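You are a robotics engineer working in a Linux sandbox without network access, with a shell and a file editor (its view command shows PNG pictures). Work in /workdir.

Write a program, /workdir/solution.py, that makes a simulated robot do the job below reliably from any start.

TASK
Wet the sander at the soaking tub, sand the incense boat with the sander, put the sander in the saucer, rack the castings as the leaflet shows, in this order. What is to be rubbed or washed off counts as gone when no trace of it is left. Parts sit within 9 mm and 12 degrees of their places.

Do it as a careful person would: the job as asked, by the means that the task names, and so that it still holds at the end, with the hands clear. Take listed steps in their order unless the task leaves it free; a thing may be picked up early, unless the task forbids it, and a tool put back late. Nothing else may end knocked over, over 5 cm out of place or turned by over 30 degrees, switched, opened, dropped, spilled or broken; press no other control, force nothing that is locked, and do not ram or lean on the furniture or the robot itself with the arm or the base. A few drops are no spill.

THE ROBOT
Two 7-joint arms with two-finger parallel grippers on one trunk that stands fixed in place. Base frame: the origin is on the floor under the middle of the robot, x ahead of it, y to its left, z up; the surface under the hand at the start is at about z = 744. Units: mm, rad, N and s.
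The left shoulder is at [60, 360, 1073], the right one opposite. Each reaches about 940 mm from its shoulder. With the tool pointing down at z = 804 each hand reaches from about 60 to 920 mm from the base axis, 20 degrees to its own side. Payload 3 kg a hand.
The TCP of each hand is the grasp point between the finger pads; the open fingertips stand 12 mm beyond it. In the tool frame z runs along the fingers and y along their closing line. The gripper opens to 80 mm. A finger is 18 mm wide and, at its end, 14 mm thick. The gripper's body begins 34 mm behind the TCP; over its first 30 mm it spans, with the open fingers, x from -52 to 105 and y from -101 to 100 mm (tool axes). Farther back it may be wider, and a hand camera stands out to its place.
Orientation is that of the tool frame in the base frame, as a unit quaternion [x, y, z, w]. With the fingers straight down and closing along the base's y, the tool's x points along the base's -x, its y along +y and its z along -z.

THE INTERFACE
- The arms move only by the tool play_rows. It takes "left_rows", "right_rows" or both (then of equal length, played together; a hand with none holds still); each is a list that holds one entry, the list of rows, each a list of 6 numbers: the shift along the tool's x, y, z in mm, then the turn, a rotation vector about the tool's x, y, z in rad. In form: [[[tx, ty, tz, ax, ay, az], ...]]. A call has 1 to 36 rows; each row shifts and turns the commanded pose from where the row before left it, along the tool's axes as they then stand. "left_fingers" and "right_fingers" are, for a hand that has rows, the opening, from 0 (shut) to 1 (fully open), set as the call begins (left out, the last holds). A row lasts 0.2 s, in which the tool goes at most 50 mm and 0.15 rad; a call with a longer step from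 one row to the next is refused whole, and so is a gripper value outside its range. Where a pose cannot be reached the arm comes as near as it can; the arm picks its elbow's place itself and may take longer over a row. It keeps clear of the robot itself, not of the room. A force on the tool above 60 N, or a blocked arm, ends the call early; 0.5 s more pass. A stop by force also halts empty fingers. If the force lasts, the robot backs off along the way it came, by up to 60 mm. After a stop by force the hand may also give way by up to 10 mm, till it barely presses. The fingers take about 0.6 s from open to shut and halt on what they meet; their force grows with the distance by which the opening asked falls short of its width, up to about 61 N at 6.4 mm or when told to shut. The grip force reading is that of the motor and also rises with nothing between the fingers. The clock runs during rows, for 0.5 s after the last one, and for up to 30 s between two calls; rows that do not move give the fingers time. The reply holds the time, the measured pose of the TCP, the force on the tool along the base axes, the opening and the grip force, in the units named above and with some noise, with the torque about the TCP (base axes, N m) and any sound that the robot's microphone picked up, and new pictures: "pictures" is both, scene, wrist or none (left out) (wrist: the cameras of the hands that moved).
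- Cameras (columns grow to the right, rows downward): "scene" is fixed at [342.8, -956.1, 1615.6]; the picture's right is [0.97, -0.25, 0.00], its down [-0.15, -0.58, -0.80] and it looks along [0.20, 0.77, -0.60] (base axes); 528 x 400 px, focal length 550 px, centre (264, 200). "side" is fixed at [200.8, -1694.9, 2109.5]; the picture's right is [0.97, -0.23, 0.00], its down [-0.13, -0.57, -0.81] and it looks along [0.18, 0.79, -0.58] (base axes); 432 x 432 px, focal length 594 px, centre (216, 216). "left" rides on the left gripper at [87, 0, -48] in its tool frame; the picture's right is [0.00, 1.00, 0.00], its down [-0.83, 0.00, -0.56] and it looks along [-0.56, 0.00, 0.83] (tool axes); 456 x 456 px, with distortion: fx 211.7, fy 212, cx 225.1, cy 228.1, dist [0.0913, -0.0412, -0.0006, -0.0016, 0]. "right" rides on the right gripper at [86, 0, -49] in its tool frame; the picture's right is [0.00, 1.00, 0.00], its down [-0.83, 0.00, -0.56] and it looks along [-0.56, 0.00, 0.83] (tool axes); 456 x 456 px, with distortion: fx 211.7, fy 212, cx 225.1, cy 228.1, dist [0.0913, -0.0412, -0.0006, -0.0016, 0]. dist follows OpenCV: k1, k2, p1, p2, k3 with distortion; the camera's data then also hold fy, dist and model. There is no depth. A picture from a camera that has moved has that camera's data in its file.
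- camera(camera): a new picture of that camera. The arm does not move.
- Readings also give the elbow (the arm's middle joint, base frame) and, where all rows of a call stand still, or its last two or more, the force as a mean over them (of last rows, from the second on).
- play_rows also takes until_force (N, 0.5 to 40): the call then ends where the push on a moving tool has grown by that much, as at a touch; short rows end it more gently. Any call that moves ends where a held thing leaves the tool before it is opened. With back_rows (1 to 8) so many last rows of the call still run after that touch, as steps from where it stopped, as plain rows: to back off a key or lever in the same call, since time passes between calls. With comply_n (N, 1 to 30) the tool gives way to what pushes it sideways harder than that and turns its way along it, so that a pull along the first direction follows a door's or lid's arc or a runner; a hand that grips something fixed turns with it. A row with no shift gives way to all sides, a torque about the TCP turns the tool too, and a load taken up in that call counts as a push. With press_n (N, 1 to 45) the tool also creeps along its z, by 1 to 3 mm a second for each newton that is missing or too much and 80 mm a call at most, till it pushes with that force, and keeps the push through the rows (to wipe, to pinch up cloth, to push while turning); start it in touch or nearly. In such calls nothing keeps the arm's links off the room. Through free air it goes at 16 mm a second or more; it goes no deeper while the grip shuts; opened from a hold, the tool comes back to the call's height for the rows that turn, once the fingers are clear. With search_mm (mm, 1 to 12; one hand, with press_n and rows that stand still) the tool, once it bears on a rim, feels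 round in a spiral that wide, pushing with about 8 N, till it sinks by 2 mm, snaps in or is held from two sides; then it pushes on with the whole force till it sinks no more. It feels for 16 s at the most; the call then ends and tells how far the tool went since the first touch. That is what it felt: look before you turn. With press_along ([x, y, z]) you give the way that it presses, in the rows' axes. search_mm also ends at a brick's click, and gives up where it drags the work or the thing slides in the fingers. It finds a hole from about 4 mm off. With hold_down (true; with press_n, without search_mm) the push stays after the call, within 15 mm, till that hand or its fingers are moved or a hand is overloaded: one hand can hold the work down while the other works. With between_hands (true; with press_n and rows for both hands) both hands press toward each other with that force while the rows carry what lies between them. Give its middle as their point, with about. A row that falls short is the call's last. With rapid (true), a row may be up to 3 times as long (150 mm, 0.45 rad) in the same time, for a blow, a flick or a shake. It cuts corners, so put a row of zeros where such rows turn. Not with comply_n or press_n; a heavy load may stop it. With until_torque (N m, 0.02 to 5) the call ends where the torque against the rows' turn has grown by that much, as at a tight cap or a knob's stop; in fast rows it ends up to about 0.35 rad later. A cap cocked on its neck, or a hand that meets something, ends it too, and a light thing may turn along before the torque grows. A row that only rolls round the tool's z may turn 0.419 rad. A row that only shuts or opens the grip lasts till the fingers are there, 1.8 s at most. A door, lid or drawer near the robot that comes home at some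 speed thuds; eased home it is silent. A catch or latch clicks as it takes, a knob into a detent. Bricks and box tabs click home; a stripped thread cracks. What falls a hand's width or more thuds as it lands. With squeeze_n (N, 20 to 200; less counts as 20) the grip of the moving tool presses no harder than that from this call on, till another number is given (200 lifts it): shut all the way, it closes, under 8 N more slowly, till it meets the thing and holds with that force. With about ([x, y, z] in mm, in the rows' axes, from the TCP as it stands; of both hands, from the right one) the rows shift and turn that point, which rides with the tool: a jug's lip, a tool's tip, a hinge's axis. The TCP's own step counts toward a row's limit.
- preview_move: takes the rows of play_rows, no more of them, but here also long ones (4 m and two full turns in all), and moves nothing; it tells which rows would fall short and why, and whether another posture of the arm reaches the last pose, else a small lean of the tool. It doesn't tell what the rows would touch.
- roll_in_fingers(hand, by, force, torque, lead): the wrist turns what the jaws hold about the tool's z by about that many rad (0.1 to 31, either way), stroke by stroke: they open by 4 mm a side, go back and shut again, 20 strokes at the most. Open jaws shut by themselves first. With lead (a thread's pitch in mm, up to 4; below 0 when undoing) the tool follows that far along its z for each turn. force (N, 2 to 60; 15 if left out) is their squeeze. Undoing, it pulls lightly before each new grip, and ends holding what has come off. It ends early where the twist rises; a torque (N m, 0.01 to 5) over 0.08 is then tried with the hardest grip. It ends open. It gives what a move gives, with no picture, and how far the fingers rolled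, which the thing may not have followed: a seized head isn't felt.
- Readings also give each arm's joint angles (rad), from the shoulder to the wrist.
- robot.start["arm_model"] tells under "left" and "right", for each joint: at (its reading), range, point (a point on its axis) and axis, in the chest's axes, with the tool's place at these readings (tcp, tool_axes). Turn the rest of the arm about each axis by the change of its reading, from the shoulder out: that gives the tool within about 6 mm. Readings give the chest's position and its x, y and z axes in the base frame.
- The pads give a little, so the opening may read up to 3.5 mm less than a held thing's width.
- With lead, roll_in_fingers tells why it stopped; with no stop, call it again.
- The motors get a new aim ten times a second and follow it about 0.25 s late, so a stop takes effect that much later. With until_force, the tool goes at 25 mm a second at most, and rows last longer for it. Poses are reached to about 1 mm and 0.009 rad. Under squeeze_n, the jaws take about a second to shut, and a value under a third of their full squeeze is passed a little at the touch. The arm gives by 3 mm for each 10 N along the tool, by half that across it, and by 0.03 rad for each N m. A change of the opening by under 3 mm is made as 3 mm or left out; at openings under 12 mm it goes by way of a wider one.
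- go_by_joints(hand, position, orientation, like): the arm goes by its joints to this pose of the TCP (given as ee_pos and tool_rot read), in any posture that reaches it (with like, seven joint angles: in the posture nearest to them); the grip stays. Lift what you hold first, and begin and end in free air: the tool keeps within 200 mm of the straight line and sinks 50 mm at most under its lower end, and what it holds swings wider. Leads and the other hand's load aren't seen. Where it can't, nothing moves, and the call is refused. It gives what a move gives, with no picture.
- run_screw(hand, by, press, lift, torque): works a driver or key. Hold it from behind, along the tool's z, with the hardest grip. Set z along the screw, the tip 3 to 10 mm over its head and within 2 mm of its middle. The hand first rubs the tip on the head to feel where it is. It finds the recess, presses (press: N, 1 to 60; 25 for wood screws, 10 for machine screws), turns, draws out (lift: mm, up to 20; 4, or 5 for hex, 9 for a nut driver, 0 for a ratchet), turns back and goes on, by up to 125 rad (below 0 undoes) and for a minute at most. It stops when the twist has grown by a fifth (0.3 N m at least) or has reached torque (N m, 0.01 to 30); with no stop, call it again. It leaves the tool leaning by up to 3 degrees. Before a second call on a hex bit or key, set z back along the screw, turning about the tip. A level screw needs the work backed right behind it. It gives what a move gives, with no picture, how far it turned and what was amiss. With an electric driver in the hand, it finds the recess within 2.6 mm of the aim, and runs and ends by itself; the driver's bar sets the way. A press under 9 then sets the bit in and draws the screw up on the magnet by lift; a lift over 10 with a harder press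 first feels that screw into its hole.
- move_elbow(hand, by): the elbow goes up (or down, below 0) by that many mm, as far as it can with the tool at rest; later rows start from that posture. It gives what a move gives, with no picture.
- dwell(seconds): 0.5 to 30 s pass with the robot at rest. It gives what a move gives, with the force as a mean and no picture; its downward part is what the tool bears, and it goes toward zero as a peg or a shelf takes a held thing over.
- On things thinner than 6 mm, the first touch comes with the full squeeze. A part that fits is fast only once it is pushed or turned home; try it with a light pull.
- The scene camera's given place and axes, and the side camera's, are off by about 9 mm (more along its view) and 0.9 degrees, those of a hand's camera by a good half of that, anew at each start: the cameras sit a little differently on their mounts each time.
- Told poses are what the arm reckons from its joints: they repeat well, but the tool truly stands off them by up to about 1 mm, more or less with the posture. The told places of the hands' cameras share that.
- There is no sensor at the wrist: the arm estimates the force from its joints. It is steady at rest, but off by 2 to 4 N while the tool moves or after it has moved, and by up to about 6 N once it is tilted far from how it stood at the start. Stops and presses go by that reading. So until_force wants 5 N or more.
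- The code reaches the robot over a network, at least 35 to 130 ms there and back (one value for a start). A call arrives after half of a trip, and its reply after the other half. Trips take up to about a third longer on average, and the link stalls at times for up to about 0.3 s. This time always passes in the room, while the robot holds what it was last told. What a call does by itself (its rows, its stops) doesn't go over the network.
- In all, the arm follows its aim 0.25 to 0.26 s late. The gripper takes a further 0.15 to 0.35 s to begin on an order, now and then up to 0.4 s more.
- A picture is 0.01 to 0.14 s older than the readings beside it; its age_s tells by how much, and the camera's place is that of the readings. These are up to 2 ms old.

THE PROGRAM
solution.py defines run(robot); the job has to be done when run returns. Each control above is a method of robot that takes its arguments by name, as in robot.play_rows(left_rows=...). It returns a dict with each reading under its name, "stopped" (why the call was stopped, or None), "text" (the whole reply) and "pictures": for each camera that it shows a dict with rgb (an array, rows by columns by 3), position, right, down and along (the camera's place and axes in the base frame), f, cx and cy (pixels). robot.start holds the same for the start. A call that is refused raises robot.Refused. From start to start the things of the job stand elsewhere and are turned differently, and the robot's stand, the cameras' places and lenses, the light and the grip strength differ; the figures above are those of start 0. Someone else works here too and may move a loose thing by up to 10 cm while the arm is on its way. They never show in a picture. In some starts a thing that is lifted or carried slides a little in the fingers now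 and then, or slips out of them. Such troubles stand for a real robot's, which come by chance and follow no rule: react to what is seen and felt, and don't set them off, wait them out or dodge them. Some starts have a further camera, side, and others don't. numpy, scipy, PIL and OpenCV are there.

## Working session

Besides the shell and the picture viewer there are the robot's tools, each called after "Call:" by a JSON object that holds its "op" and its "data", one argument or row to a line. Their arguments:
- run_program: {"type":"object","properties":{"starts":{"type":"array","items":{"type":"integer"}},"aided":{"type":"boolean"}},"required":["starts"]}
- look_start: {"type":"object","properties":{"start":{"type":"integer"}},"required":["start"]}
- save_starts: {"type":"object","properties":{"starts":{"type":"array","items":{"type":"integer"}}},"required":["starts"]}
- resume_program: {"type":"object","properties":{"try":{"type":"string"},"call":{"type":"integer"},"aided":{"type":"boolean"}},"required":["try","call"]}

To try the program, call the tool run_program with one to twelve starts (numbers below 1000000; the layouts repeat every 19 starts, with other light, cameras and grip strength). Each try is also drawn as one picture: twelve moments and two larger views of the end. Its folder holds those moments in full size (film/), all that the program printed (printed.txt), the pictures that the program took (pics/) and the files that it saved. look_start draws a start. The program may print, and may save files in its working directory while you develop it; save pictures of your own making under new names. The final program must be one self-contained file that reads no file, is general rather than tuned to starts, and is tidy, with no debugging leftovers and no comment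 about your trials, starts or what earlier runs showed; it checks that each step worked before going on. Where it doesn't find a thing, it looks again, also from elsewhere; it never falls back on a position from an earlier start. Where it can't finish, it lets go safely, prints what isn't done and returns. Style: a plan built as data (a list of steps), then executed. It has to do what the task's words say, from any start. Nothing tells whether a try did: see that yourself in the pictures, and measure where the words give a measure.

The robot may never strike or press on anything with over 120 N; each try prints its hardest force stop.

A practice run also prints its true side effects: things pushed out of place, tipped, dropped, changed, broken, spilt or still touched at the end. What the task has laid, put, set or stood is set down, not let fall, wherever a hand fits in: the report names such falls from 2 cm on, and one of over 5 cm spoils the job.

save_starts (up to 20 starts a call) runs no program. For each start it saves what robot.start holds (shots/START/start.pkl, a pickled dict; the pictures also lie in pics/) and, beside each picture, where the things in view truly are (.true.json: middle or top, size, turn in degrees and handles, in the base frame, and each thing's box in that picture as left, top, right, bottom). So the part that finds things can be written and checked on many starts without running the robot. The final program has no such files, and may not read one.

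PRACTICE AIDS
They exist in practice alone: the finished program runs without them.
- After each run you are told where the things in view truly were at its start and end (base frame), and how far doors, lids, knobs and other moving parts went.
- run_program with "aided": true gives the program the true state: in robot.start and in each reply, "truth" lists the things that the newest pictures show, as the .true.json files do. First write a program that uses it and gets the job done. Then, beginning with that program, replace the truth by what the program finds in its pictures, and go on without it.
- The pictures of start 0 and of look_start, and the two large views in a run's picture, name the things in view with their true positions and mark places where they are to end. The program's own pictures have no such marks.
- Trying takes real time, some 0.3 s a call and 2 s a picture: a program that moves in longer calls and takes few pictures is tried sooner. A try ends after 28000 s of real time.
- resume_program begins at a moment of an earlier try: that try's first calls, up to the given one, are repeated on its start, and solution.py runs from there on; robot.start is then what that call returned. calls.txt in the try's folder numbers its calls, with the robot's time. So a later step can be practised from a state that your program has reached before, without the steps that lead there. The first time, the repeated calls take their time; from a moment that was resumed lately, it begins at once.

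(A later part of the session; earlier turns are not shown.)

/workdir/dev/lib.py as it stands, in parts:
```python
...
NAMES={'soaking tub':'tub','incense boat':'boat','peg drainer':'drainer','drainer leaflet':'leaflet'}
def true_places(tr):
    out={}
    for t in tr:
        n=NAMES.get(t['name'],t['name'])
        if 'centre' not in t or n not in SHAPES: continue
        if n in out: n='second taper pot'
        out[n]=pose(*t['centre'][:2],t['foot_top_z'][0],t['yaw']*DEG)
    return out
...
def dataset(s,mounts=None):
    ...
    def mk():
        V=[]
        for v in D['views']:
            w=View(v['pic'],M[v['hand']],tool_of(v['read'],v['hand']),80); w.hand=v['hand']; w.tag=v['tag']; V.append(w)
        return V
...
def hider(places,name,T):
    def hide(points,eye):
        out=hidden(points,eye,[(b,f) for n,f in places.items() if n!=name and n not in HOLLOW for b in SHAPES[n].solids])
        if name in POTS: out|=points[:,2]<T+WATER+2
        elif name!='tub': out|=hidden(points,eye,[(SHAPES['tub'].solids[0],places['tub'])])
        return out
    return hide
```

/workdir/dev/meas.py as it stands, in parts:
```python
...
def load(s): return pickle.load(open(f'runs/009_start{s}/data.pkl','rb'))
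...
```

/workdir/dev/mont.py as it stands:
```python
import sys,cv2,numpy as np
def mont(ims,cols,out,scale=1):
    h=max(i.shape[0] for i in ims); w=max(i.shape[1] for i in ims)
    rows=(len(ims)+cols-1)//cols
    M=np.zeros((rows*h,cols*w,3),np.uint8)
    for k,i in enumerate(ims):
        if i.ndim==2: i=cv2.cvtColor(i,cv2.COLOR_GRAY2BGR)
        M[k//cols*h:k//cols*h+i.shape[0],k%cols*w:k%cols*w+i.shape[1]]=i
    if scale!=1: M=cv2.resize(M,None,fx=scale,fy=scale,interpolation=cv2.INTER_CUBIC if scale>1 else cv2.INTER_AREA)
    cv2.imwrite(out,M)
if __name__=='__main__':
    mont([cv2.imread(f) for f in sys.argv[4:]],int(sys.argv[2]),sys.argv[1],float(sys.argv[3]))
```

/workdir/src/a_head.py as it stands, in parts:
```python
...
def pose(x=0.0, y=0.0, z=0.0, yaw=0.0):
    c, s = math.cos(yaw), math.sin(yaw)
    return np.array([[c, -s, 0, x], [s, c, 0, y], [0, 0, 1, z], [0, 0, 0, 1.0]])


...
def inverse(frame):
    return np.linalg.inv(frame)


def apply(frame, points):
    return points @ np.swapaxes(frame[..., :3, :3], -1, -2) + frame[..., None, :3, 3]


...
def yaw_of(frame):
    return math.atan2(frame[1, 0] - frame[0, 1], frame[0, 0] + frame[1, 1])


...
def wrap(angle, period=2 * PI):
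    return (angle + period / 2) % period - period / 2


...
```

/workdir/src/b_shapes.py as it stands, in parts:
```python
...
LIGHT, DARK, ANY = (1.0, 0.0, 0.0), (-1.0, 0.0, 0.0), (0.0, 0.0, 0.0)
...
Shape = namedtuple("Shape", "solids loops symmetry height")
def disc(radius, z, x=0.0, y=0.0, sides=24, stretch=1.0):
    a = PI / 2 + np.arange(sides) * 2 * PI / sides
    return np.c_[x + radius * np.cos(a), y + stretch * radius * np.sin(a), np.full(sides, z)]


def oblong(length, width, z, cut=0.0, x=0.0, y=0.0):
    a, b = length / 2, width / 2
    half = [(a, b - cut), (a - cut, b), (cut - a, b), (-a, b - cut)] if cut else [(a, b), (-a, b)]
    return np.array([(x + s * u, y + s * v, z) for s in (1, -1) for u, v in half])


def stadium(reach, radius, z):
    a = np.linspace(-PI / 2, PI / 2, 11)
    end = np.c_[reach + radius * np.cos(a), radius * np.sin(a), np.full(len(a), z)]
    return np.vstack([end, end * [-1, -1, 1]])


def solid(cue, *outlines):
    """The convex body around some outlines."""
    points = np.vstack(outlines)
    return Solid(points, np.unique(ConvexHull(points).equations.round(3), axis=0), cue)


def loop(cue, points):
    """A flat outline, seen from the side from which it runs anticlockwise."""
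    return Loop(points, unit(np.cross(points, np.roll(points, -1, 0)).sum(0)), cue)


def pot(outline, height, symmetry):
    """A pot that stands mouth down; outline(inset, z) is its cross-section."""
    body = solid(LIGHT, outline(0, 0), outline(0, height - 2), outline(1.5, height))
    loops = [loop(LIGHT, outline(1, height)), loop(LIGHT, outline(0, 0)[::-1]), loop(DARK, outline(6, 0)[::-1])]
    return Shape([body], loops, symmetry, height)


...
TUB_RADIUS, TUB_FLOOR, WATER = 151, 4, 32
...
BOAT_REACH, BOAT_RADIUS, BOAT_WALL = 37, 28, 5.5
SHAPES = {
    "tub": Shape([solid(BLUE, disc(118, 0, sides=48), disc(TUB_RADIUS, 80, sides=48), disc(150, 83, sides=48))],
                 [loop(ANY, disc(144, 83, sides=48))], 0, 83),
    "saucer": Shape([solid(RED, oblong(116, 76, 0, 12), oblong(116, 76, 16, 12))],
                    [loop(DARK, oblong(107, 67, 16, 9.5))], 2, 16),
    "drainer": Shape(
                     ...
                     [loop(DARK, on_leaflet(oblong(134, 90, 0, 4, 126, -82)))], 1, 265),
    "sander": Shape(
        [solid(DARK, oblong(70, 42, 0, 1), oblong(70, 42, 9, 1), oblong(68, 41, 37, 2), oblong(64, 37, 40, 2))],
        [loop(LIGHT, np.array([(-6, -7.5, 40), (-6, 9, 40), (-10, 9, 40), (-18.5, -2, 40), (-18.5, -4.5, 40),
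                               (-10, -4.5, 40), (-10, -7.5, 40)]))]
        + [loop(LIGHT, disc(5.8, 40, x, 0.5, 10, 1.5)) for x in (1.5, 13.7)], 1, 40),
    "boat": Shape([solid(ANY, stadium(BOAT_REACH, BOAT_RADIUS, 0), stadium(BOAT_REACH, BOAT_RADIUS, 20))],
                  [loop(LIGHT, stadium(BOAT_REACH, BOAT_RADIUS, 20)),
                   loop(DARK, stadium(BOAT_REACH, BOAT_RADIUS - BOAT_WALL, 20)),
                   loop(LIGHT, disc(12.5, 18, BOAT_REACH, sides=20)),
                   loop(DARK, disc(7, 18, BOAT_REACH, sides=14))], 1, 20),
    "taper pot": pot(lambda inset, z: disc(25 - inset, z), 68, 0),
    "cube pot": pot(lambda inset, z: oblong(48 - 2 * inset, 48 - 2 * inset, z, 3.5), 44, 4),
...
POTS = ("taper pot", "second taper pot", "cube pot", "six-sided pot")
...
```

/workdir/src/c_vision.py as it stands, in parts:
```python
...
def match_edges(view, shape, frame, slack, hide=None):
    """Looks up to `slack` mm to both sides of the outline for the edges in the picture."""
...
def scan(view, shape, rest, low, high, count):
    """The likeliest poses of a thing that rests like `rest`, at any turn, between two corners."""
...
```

View /workdir/view/m1.png

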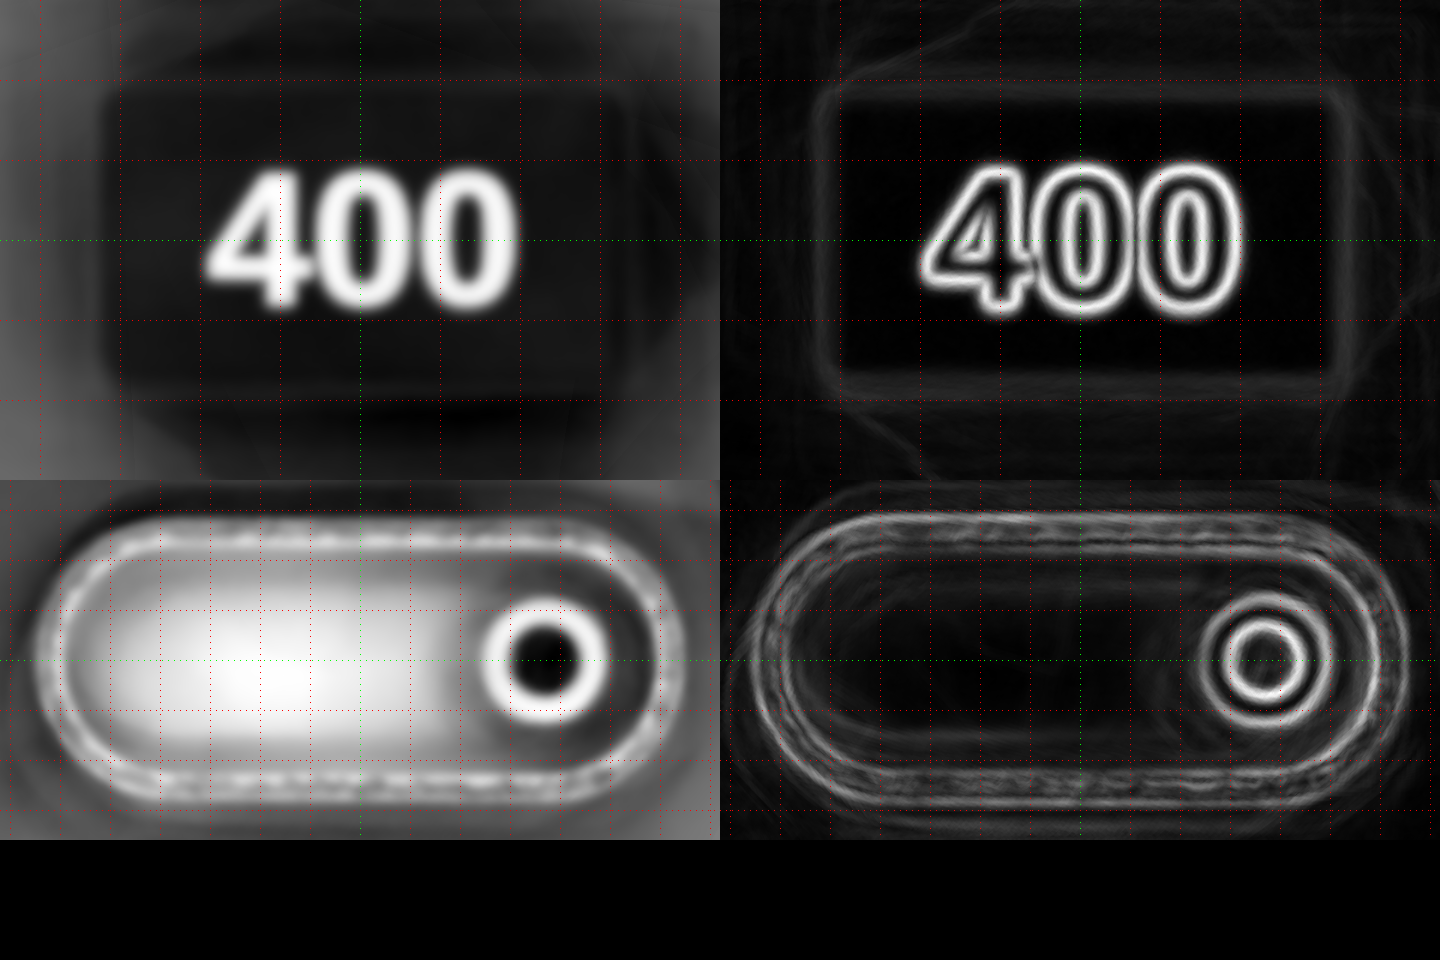

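```bash
cd /workdir && cat > dev/t3.py <<'E'
from lib import *
ST=pickle.load(open('dev/adj.pkl','rb'))
DS={s:(dataset(s,ST[s][0])[0],ST[s][1]) for s in ST}
def cost(name,shape,maxd=420):
    tot=0;n=0
    for s,(V,P) in DS.items():
        H=hider(P,name,P['tub'][2,3])
        for v in V:
            if np.linalg.norm(v.told[:3,3]-P[name][:3,3])>maxd: continue
            m=match_edges(v,shape,P[name],2.5,H)
            if m is None: continue
            tot+=(m.strengths*np.exp(-(m.offsets/1.0)**2)).sum(); n+=len(m.offsets)
    return tot/n
def tune(name,mk,p,maxd=420):
    p=np.array(p,float); best=cost(name,mk(*p),maxd); print(name,'start',round(best,3))
    for st in (1.0,0.5,0.25):
        for i in range(len(p)):
            for d in (st,-st):
                while True:
                    q=p.copy(); q[i]+=d
                    try: c=cost(name,mk(*q),maxd)
                    except Exception: break
                    if c>best+1e-3: best,p=c,q
                    else: break
    print(name,p,round(best,3))
tune('boat',lambda r0,r1,ri,zr,a,b,zt:Shape([solid(ANY, stadium(BOAT_REACH, r0, 0), stadium(BOAT_REACH, r1, zt))],
                  [loop(LIGHT, stadium(BOAT_REACH, r1, zt)),
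                   loop(DARK, stadium(BOAT_REACH, ri, 20)),
                   loop(LIGHT, disc(a, zr, BOAT_REACH, sides=20)),
                   loop(DARK, disc(b, zr, BOAT_REACH, sides=14))], 1, 20),[28,28,22.5,18,12.5,7,20])
tune('sander',lambda l0,w0,h0,l1,w1,z1,l2,w2:Shape([solid(DARK, oblong(l0,w0, 0, 1), oblong(l0,w0,h0, 1), oblong(l1,w1,z1, 2), oblong(l2,w2, 40, 2))],[],1,40),[70,42,9,68,41,37,64,37])
tune('tub',lambda r0,r1,z0,z1,ri,zi:Shape([solid(BLUE, disc(r0, 0, sides=48), disc(r1, z0, sides=48), disc(r1, z1, sides=48))],[loop(ANY, disc(ri, zi, sides=48))], 0, 83),[118,151,77,80,142.5,79],600)
E
python3 dev/t3.py
```

```text
boat start 0.582
boat [27.5  28.5  22.25 19.5  12.5   6.75 18.75] 0.685
sander start 0.517
sander [68.75 41.25  9.   66.25 39.5  37.   64.   34.  ] 0.659
tub start 0.609
tub [118.   151.    79.    80.75 143.    78.75] 0.685
```

```bash
cd /workdir && python3 - <<'E'
import re
s=open('src/b_shapes.py').read()
s=s.replace('''disc(TUB_RADIUS, 80, sides=48), disc(150, 83, sides=48))],
                 [loop(ANY, disc(144, 83, sides=48))], 0, 83),''','''disc(TUB_RADIUS, 79, sides=48), disc(151, 81, sides=48))],
                 [loop(ANY, disc(143, 79, sides=48))], 0, 83),''')
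a=s.index('    "sander": Shape('); b=s.index('    "taper pot": pot(')
s=s[:a]+'''    "sander": Shape(
        [solid(DARK, oblong(69, 41.5, 0, 1), oblong(69, 41.5, 9, 1), oblong(66.5, 39.5, 37, 2), oblong(64, 35, 40, 2))],
        [loop(LIGHT, np.array([(-8, -8.5, 40), (-8, 8.7, 40), (-11.7, 8.7, 40), (-19.3, -2, 40), (-19.3, -5, 40),
                               (-12, -5, 40), (-12, -8.5, 40)]))]
        + [loop(LIGHT, disc(6.2, 40, x, 0, 12, 1.46)) for x in (0.4, 13.5)], 1, 40),
    "boat": Shape([solid(ANY, stadium(BOAT_REACH, 27.5, 0), stadium(BOAT_REACH, 28.4, 19))],
                  [loop(LIGHT, stadium(BOAT_REACH, 28.4, 19)), loop(DARK, stadium(BOAT_REACH, 22.2, 20)),
                   loop(LIGHT, disc(12.5, 19.5, BOAT_REACH, sides=20)),
                   loop(DARK, disc(6.8, 19.5, BOAT_REACH, sides=14))], 1, 20),
'''+s[b:]
open('src/b_shapes.py','w').write(s)
E
cat > dev/t4.py <<'E'
from lib import *
ST=pickle.load(open('dev/adj.pkl','rb'))
for s in ST:
    V=dataset(s,ST[s][0])[0]; P=ST[s][1]; T=P['tub'][2,3]
    V=[v for v in V if v.tag in('wide','cal')]
    print('start',s)
    for n in P:
        if n=='second taper pot': continue
        t=time.time(); out=[]
        for v in V:
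            if n in POTS: lo,hi=P['tub'][:2,3]-120,P['tub'][:2,3]+120
            elif n=='leaflet': lo,hi=np.array([600,-500]),np.array([1200,500])
            else: lo,hi=np.array([300,-650]),np.array([950,550])
            c=scan(v,SHAPES[n],pose(z=P[n][2,3]+(8 if n=='tub' else 0)),lo,hi,4)
            sym=SHAPES[n].symmetry
            ok=[i for i,f in enumerate(c) if np.linalg.norm(f[:2,3]-P[n][:2,3])<(15 if n in('tub','leaflet') else 8) and (sym==0 or abs(wrap(yaw_of(f)-yaw_of(P[n]),2*PI/sym))<.25)]
            ok2=[i for i,f in enumerate(c) if np.linalg.norm(f[:2,3]-P[n][:2,3])<15]
            out.append(str(ok[0]) if ok else ('y' if ok2 else '-'))
        print('  ',n.ljust(15),' '.join(out),round((time.time()-t)/len(V),2))
E
python3 dev/t4.py
python3 - <<'E'
import sys; sys.path.insert(0,'/workdir/dev')
import os; os.chdir('/workdir')
from lib import *
import json
L={}
for s in range(19):
    seen={}
    for f in glob.glob(f'shots/{s}/pics/*.true.json'):
        for t in json.load(open(f))['things']:
            if 'centre' in t: seen[t['name'],tuple(t['centre'])]=t
    P=true_places(list(seen.values())); L[s]=(P,[t for t in seen.values() if NAMES.get(t['name'],t['name']) not in SHAPES])
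    print(s,len(P),*[f"{n[:4]} {P[n][0,3]:.0f},{P[n][1,3]:.0f},{yaw_of(P[n])/DEG:.0f}" for n in ('tub','sander','boat','saucer','drainer','leaflet') if n in P],[(t['name'][:5],apply(inverse(P['drainer']),np.array([t['centre']]))[0,:2].round().tolist()) for t in L[s][1]])
pickle.dump(L,open('dev/layouts.pkl','wb'))
E
```

```text
start 1
   sander          2 3 0 y 0 0 - 0 0 0 0.14
   tub             0 0 0 0 - - - - - 1 0.01
   boat            0 0 0 0 0 0 0 0 0 0 0.34
   drainer         - 0 - 0 - 0 0 0 0 0 0.48
   taper pot       0 0 2 0 0 - - - - 0 0.01
   cube pot        0 - 0 0 0 - - - - 0 0.01
   six-sided pot   0 0 0 0 0 - - - - 0 0.01
   saucer          - 1 - - - 0 0 0 0 0 0.13
   leaflet         0 0 - 0 - 0 0 - 0 0 0.23
start 3
   sander          0 y 0 0 y 0 - y y 0 0.12
   tub             0 0 0 0 0 2 - - 1 3 0.01
   boat            0 0 0 0 0 3 0 0 0 0 0.28
   drainer         0 0 - 0 - 0 0 0 0 0 0.35
   taper pot       0 1 3 0 0 0 - - - 1 0.01
   cube pot        0 2 0 0 0 - - - - 0 0.01
   six-sided pot   0 0 0 0 0 0 - - - 0 0.01
   saucer          2 1 - - - 0 0 0 0 0 0.11
start 4
   sander          0 0 0 0 0 0 1 0 0 0 0.12
   tub             0 0 0 0 0 0 - - 2 1 0.01
   boat            0 0 0 0 0 0 0 0 0 0 0.27
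   drainer         - y - y - 0 0 0 0 0 0.35
   taper pot       0 1 3 0 0 2 - - 0 1 0.01
   cube pot        0 - 0 0 0 0 - - - 0 0.01
   six-sided pot   0 0 0 1 0 0 - - - 0 0.01
   saucer          - 1 - - - 0 0 0 0 0 0.11
   leaflet         - - 0 0 - 0 0 0 0 0 0.21
start 6
   sander          y y y y y 0 0 0 0 0 0.13
   tub             0 0 0 0 0 - - - - - 0.01
   boat            0 0 0 0 0 0 0 0 0 0 0.29
   drainer         y 0 y y - 0 0 0 0 0 0.38
   taper pot       0 0 1 0 0 - - - - 0 0.01
   cube pot        0 2 0 2 0 - - - - 1 0.01
   six-sided pot   0 0 0 0 0 - - - - 2 0.01
   saucer          1 1 - - - 0 0 0 0 0 0.12
start 12
   sander          y 0 0 2 - y 0 0 0 0 0.13
   tub             0 0 0 0 0 - - - - - 0.01
   boat            0 0 0 0 0 1 0 0 0 0 0.31
   drainer         0 0 3 0 - 0 0 0 0 0 0.36
   taper pot       0 0 0 0 0 - - - - 1 0.01
   cube pot        0 - 0 1 0 - - - - 0 0.01
   six-sided pot   0 0 0 0 0 - - - - 0 0.01
   saucer          0 1 - - - 0 0 0 0 0 0.1
start 16
   sander          0 0 y 0 0 0 0 0 0 0 0.11
   tub             0 0 0 0 0 - - - - - 0.01
   boat            y 0 0 0 0 - 0 0 0 0 0.27
   drainer         0 0 0 0 - 0 0 0 0 0 0.35
   taper pot       0 0 0 0 0 0 - - - 0 0.01
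   cube pot        0 2 0 1 0 - - - - 0 0.01
   six-sided pot   0 0 0 1 0 1 - - - 1 0.01
   saucer          - 1 - - - 0 0 0 0 0 0.1
   leaflet         1 2 - 0 - 0 0 0 0 0 0.22
0 10 tub 572,300,105 sand 524,30,71 boat 634,92,9 sauc 539,-162,-70 drai 733,-137,-83 leaf 914,104,-79 [('liner', [288.0, -34.0])]
1 10 tub 569,205,92 sand 493,-41,56 boat 624,-93,-26 sauc 479,-272,-91 drai 668,-370,2 leaf 862,-39,-85 [('liner', [-58.0, -180.0]), ('soap ', [31.0, -221.0]), ('pump ', [41.0, -221.0]), ('dispe', [-59.0, -265.0]), ('soap ', [-163.0, -239.0])]
2 9 tub 626,256,100 sand 552,19,152 boat 762,40,-122 sauc 561,-114,83 drai 760,-237,-88 [('liner', [250.0, 7.0]), ('soap ', [279.0, 101.0]), ('soap ', [324.0, -89.0])]
3 9 tub 730,203,99 sand 635,-33,174 boat 807,-54,34 sauc 646,-235,-94 drai 833,-339,-91 []
4 10 tub 616,29,80 sand 488,-177,-151 boat 610,-226,136 sauc 379,-380,-95 drai 580,-460,-107 leaf 842,-256,-102 [('liner', [250.0, -37.0]), ('soap ', [281.0, 57.0]), ('pump ', [280.0, 66.0]), ('dispe', [334.0, -30.0]), ('soap ', [319.0, -136.0])]
5 9 tub 587,299,101 sand 565,79,59 boat 727,80,21 sauc 537,-95,-78 drai 729,-179,-92 []
6 9 tub 540,289,99 sand 595,23,112 boat 724,54,-98 sauc 548,-144,-79 drai 727,-172,-75 [('liner', [254.0, -76.0])]
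7 9 tub 591,129,91 sand 624,-167,178 boat 561,-72,-176 sauc 487,-340,-100 drai 656,-405,-88 []
8 9 tub 724,94,84 sand 613,-123,-157 boat 746,-174,-31 sauc 595,-301,-90 drai 753,-395,-103 []
9 9 tub 686,30,87 sand 582,-214,-21 boat 737,-295,-3 sauc 536,-358,-93 drai 703,-482,-97 []
10 10 tub 526,217,105 sand 473,-95,178 boat 584,-40,57 sauc 521,-339,-81 drai 680,-251,-71 leaf 854,50,-74 [('liner', [260.0, -61.0]), ('soap ', [310.0, 24.0]), ('soap ', [309.0, -172.0]), ('dispe', [345.0, -70.0]), ('pump ', [310.0, 35.0])]
11 9 tub 613,164,88 sand 508,-144,38 boat 685,-87,162 sauc 508,-269,-84 drai 665,-338,89 [('liner', [-250.0, 31.0]), ('soap ', [-292.0, -59.0])]
12 9 tub 577,409,105 sand 565,59,154 boat 683,198,0 sauc 589,-70,-89 drai 783,-74,-84 [('liner', [244.0, -12.0]), ('soap ', [269.0, 83.0]), ('soap ', [320.0, -106.0])]
13 9 tub 661,46,82 sand 532,-185,79 boat 656,-191,163 sauc 471,-323,71 drai 612,-432,-101 []
14 10 tub 548,253,103 sand 486,26,109 boat 621,-10,-119 sauc 495,-107,121 drai 677,-253,12 leaf 856,106,-77 [('liner', [-19.0, -187.0]), ('soap ', [71.0, -227.0])]
15 9 tub 670,196,94 sand 602,-92,-180 boat 762,-45,113 sauc 552,-199,-76 drai 734,-306,-77 [('liner', [229.0, -69.0]), ('soap ', [271.0, -183.0]), ('soap ', [284.0, 12.0])]
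16 10 tub 621,194,94 sand 609,-61,35 boat 788,-33,-73 sauc 546,-244,-81 drai 733,-296,-99 leaf 944,-23,-87 [('liner', [255.0, 26.0]), ('soap ', [274.0, 123.0])]
17 9 tub 570,232,9 sand 532,-105,-92 boat 647,-13,-49 sauc 552,-235,-73 drai 730,-267,-73 [('liner', [235.0, -70.0]), ('soap ', [286.0, 14.0])]
18 9 tub 679,-38,74 sand 510,-230,41 boat 695,-320,176 sauc 481,-351,-116 drai 618,-522,-106 []
```

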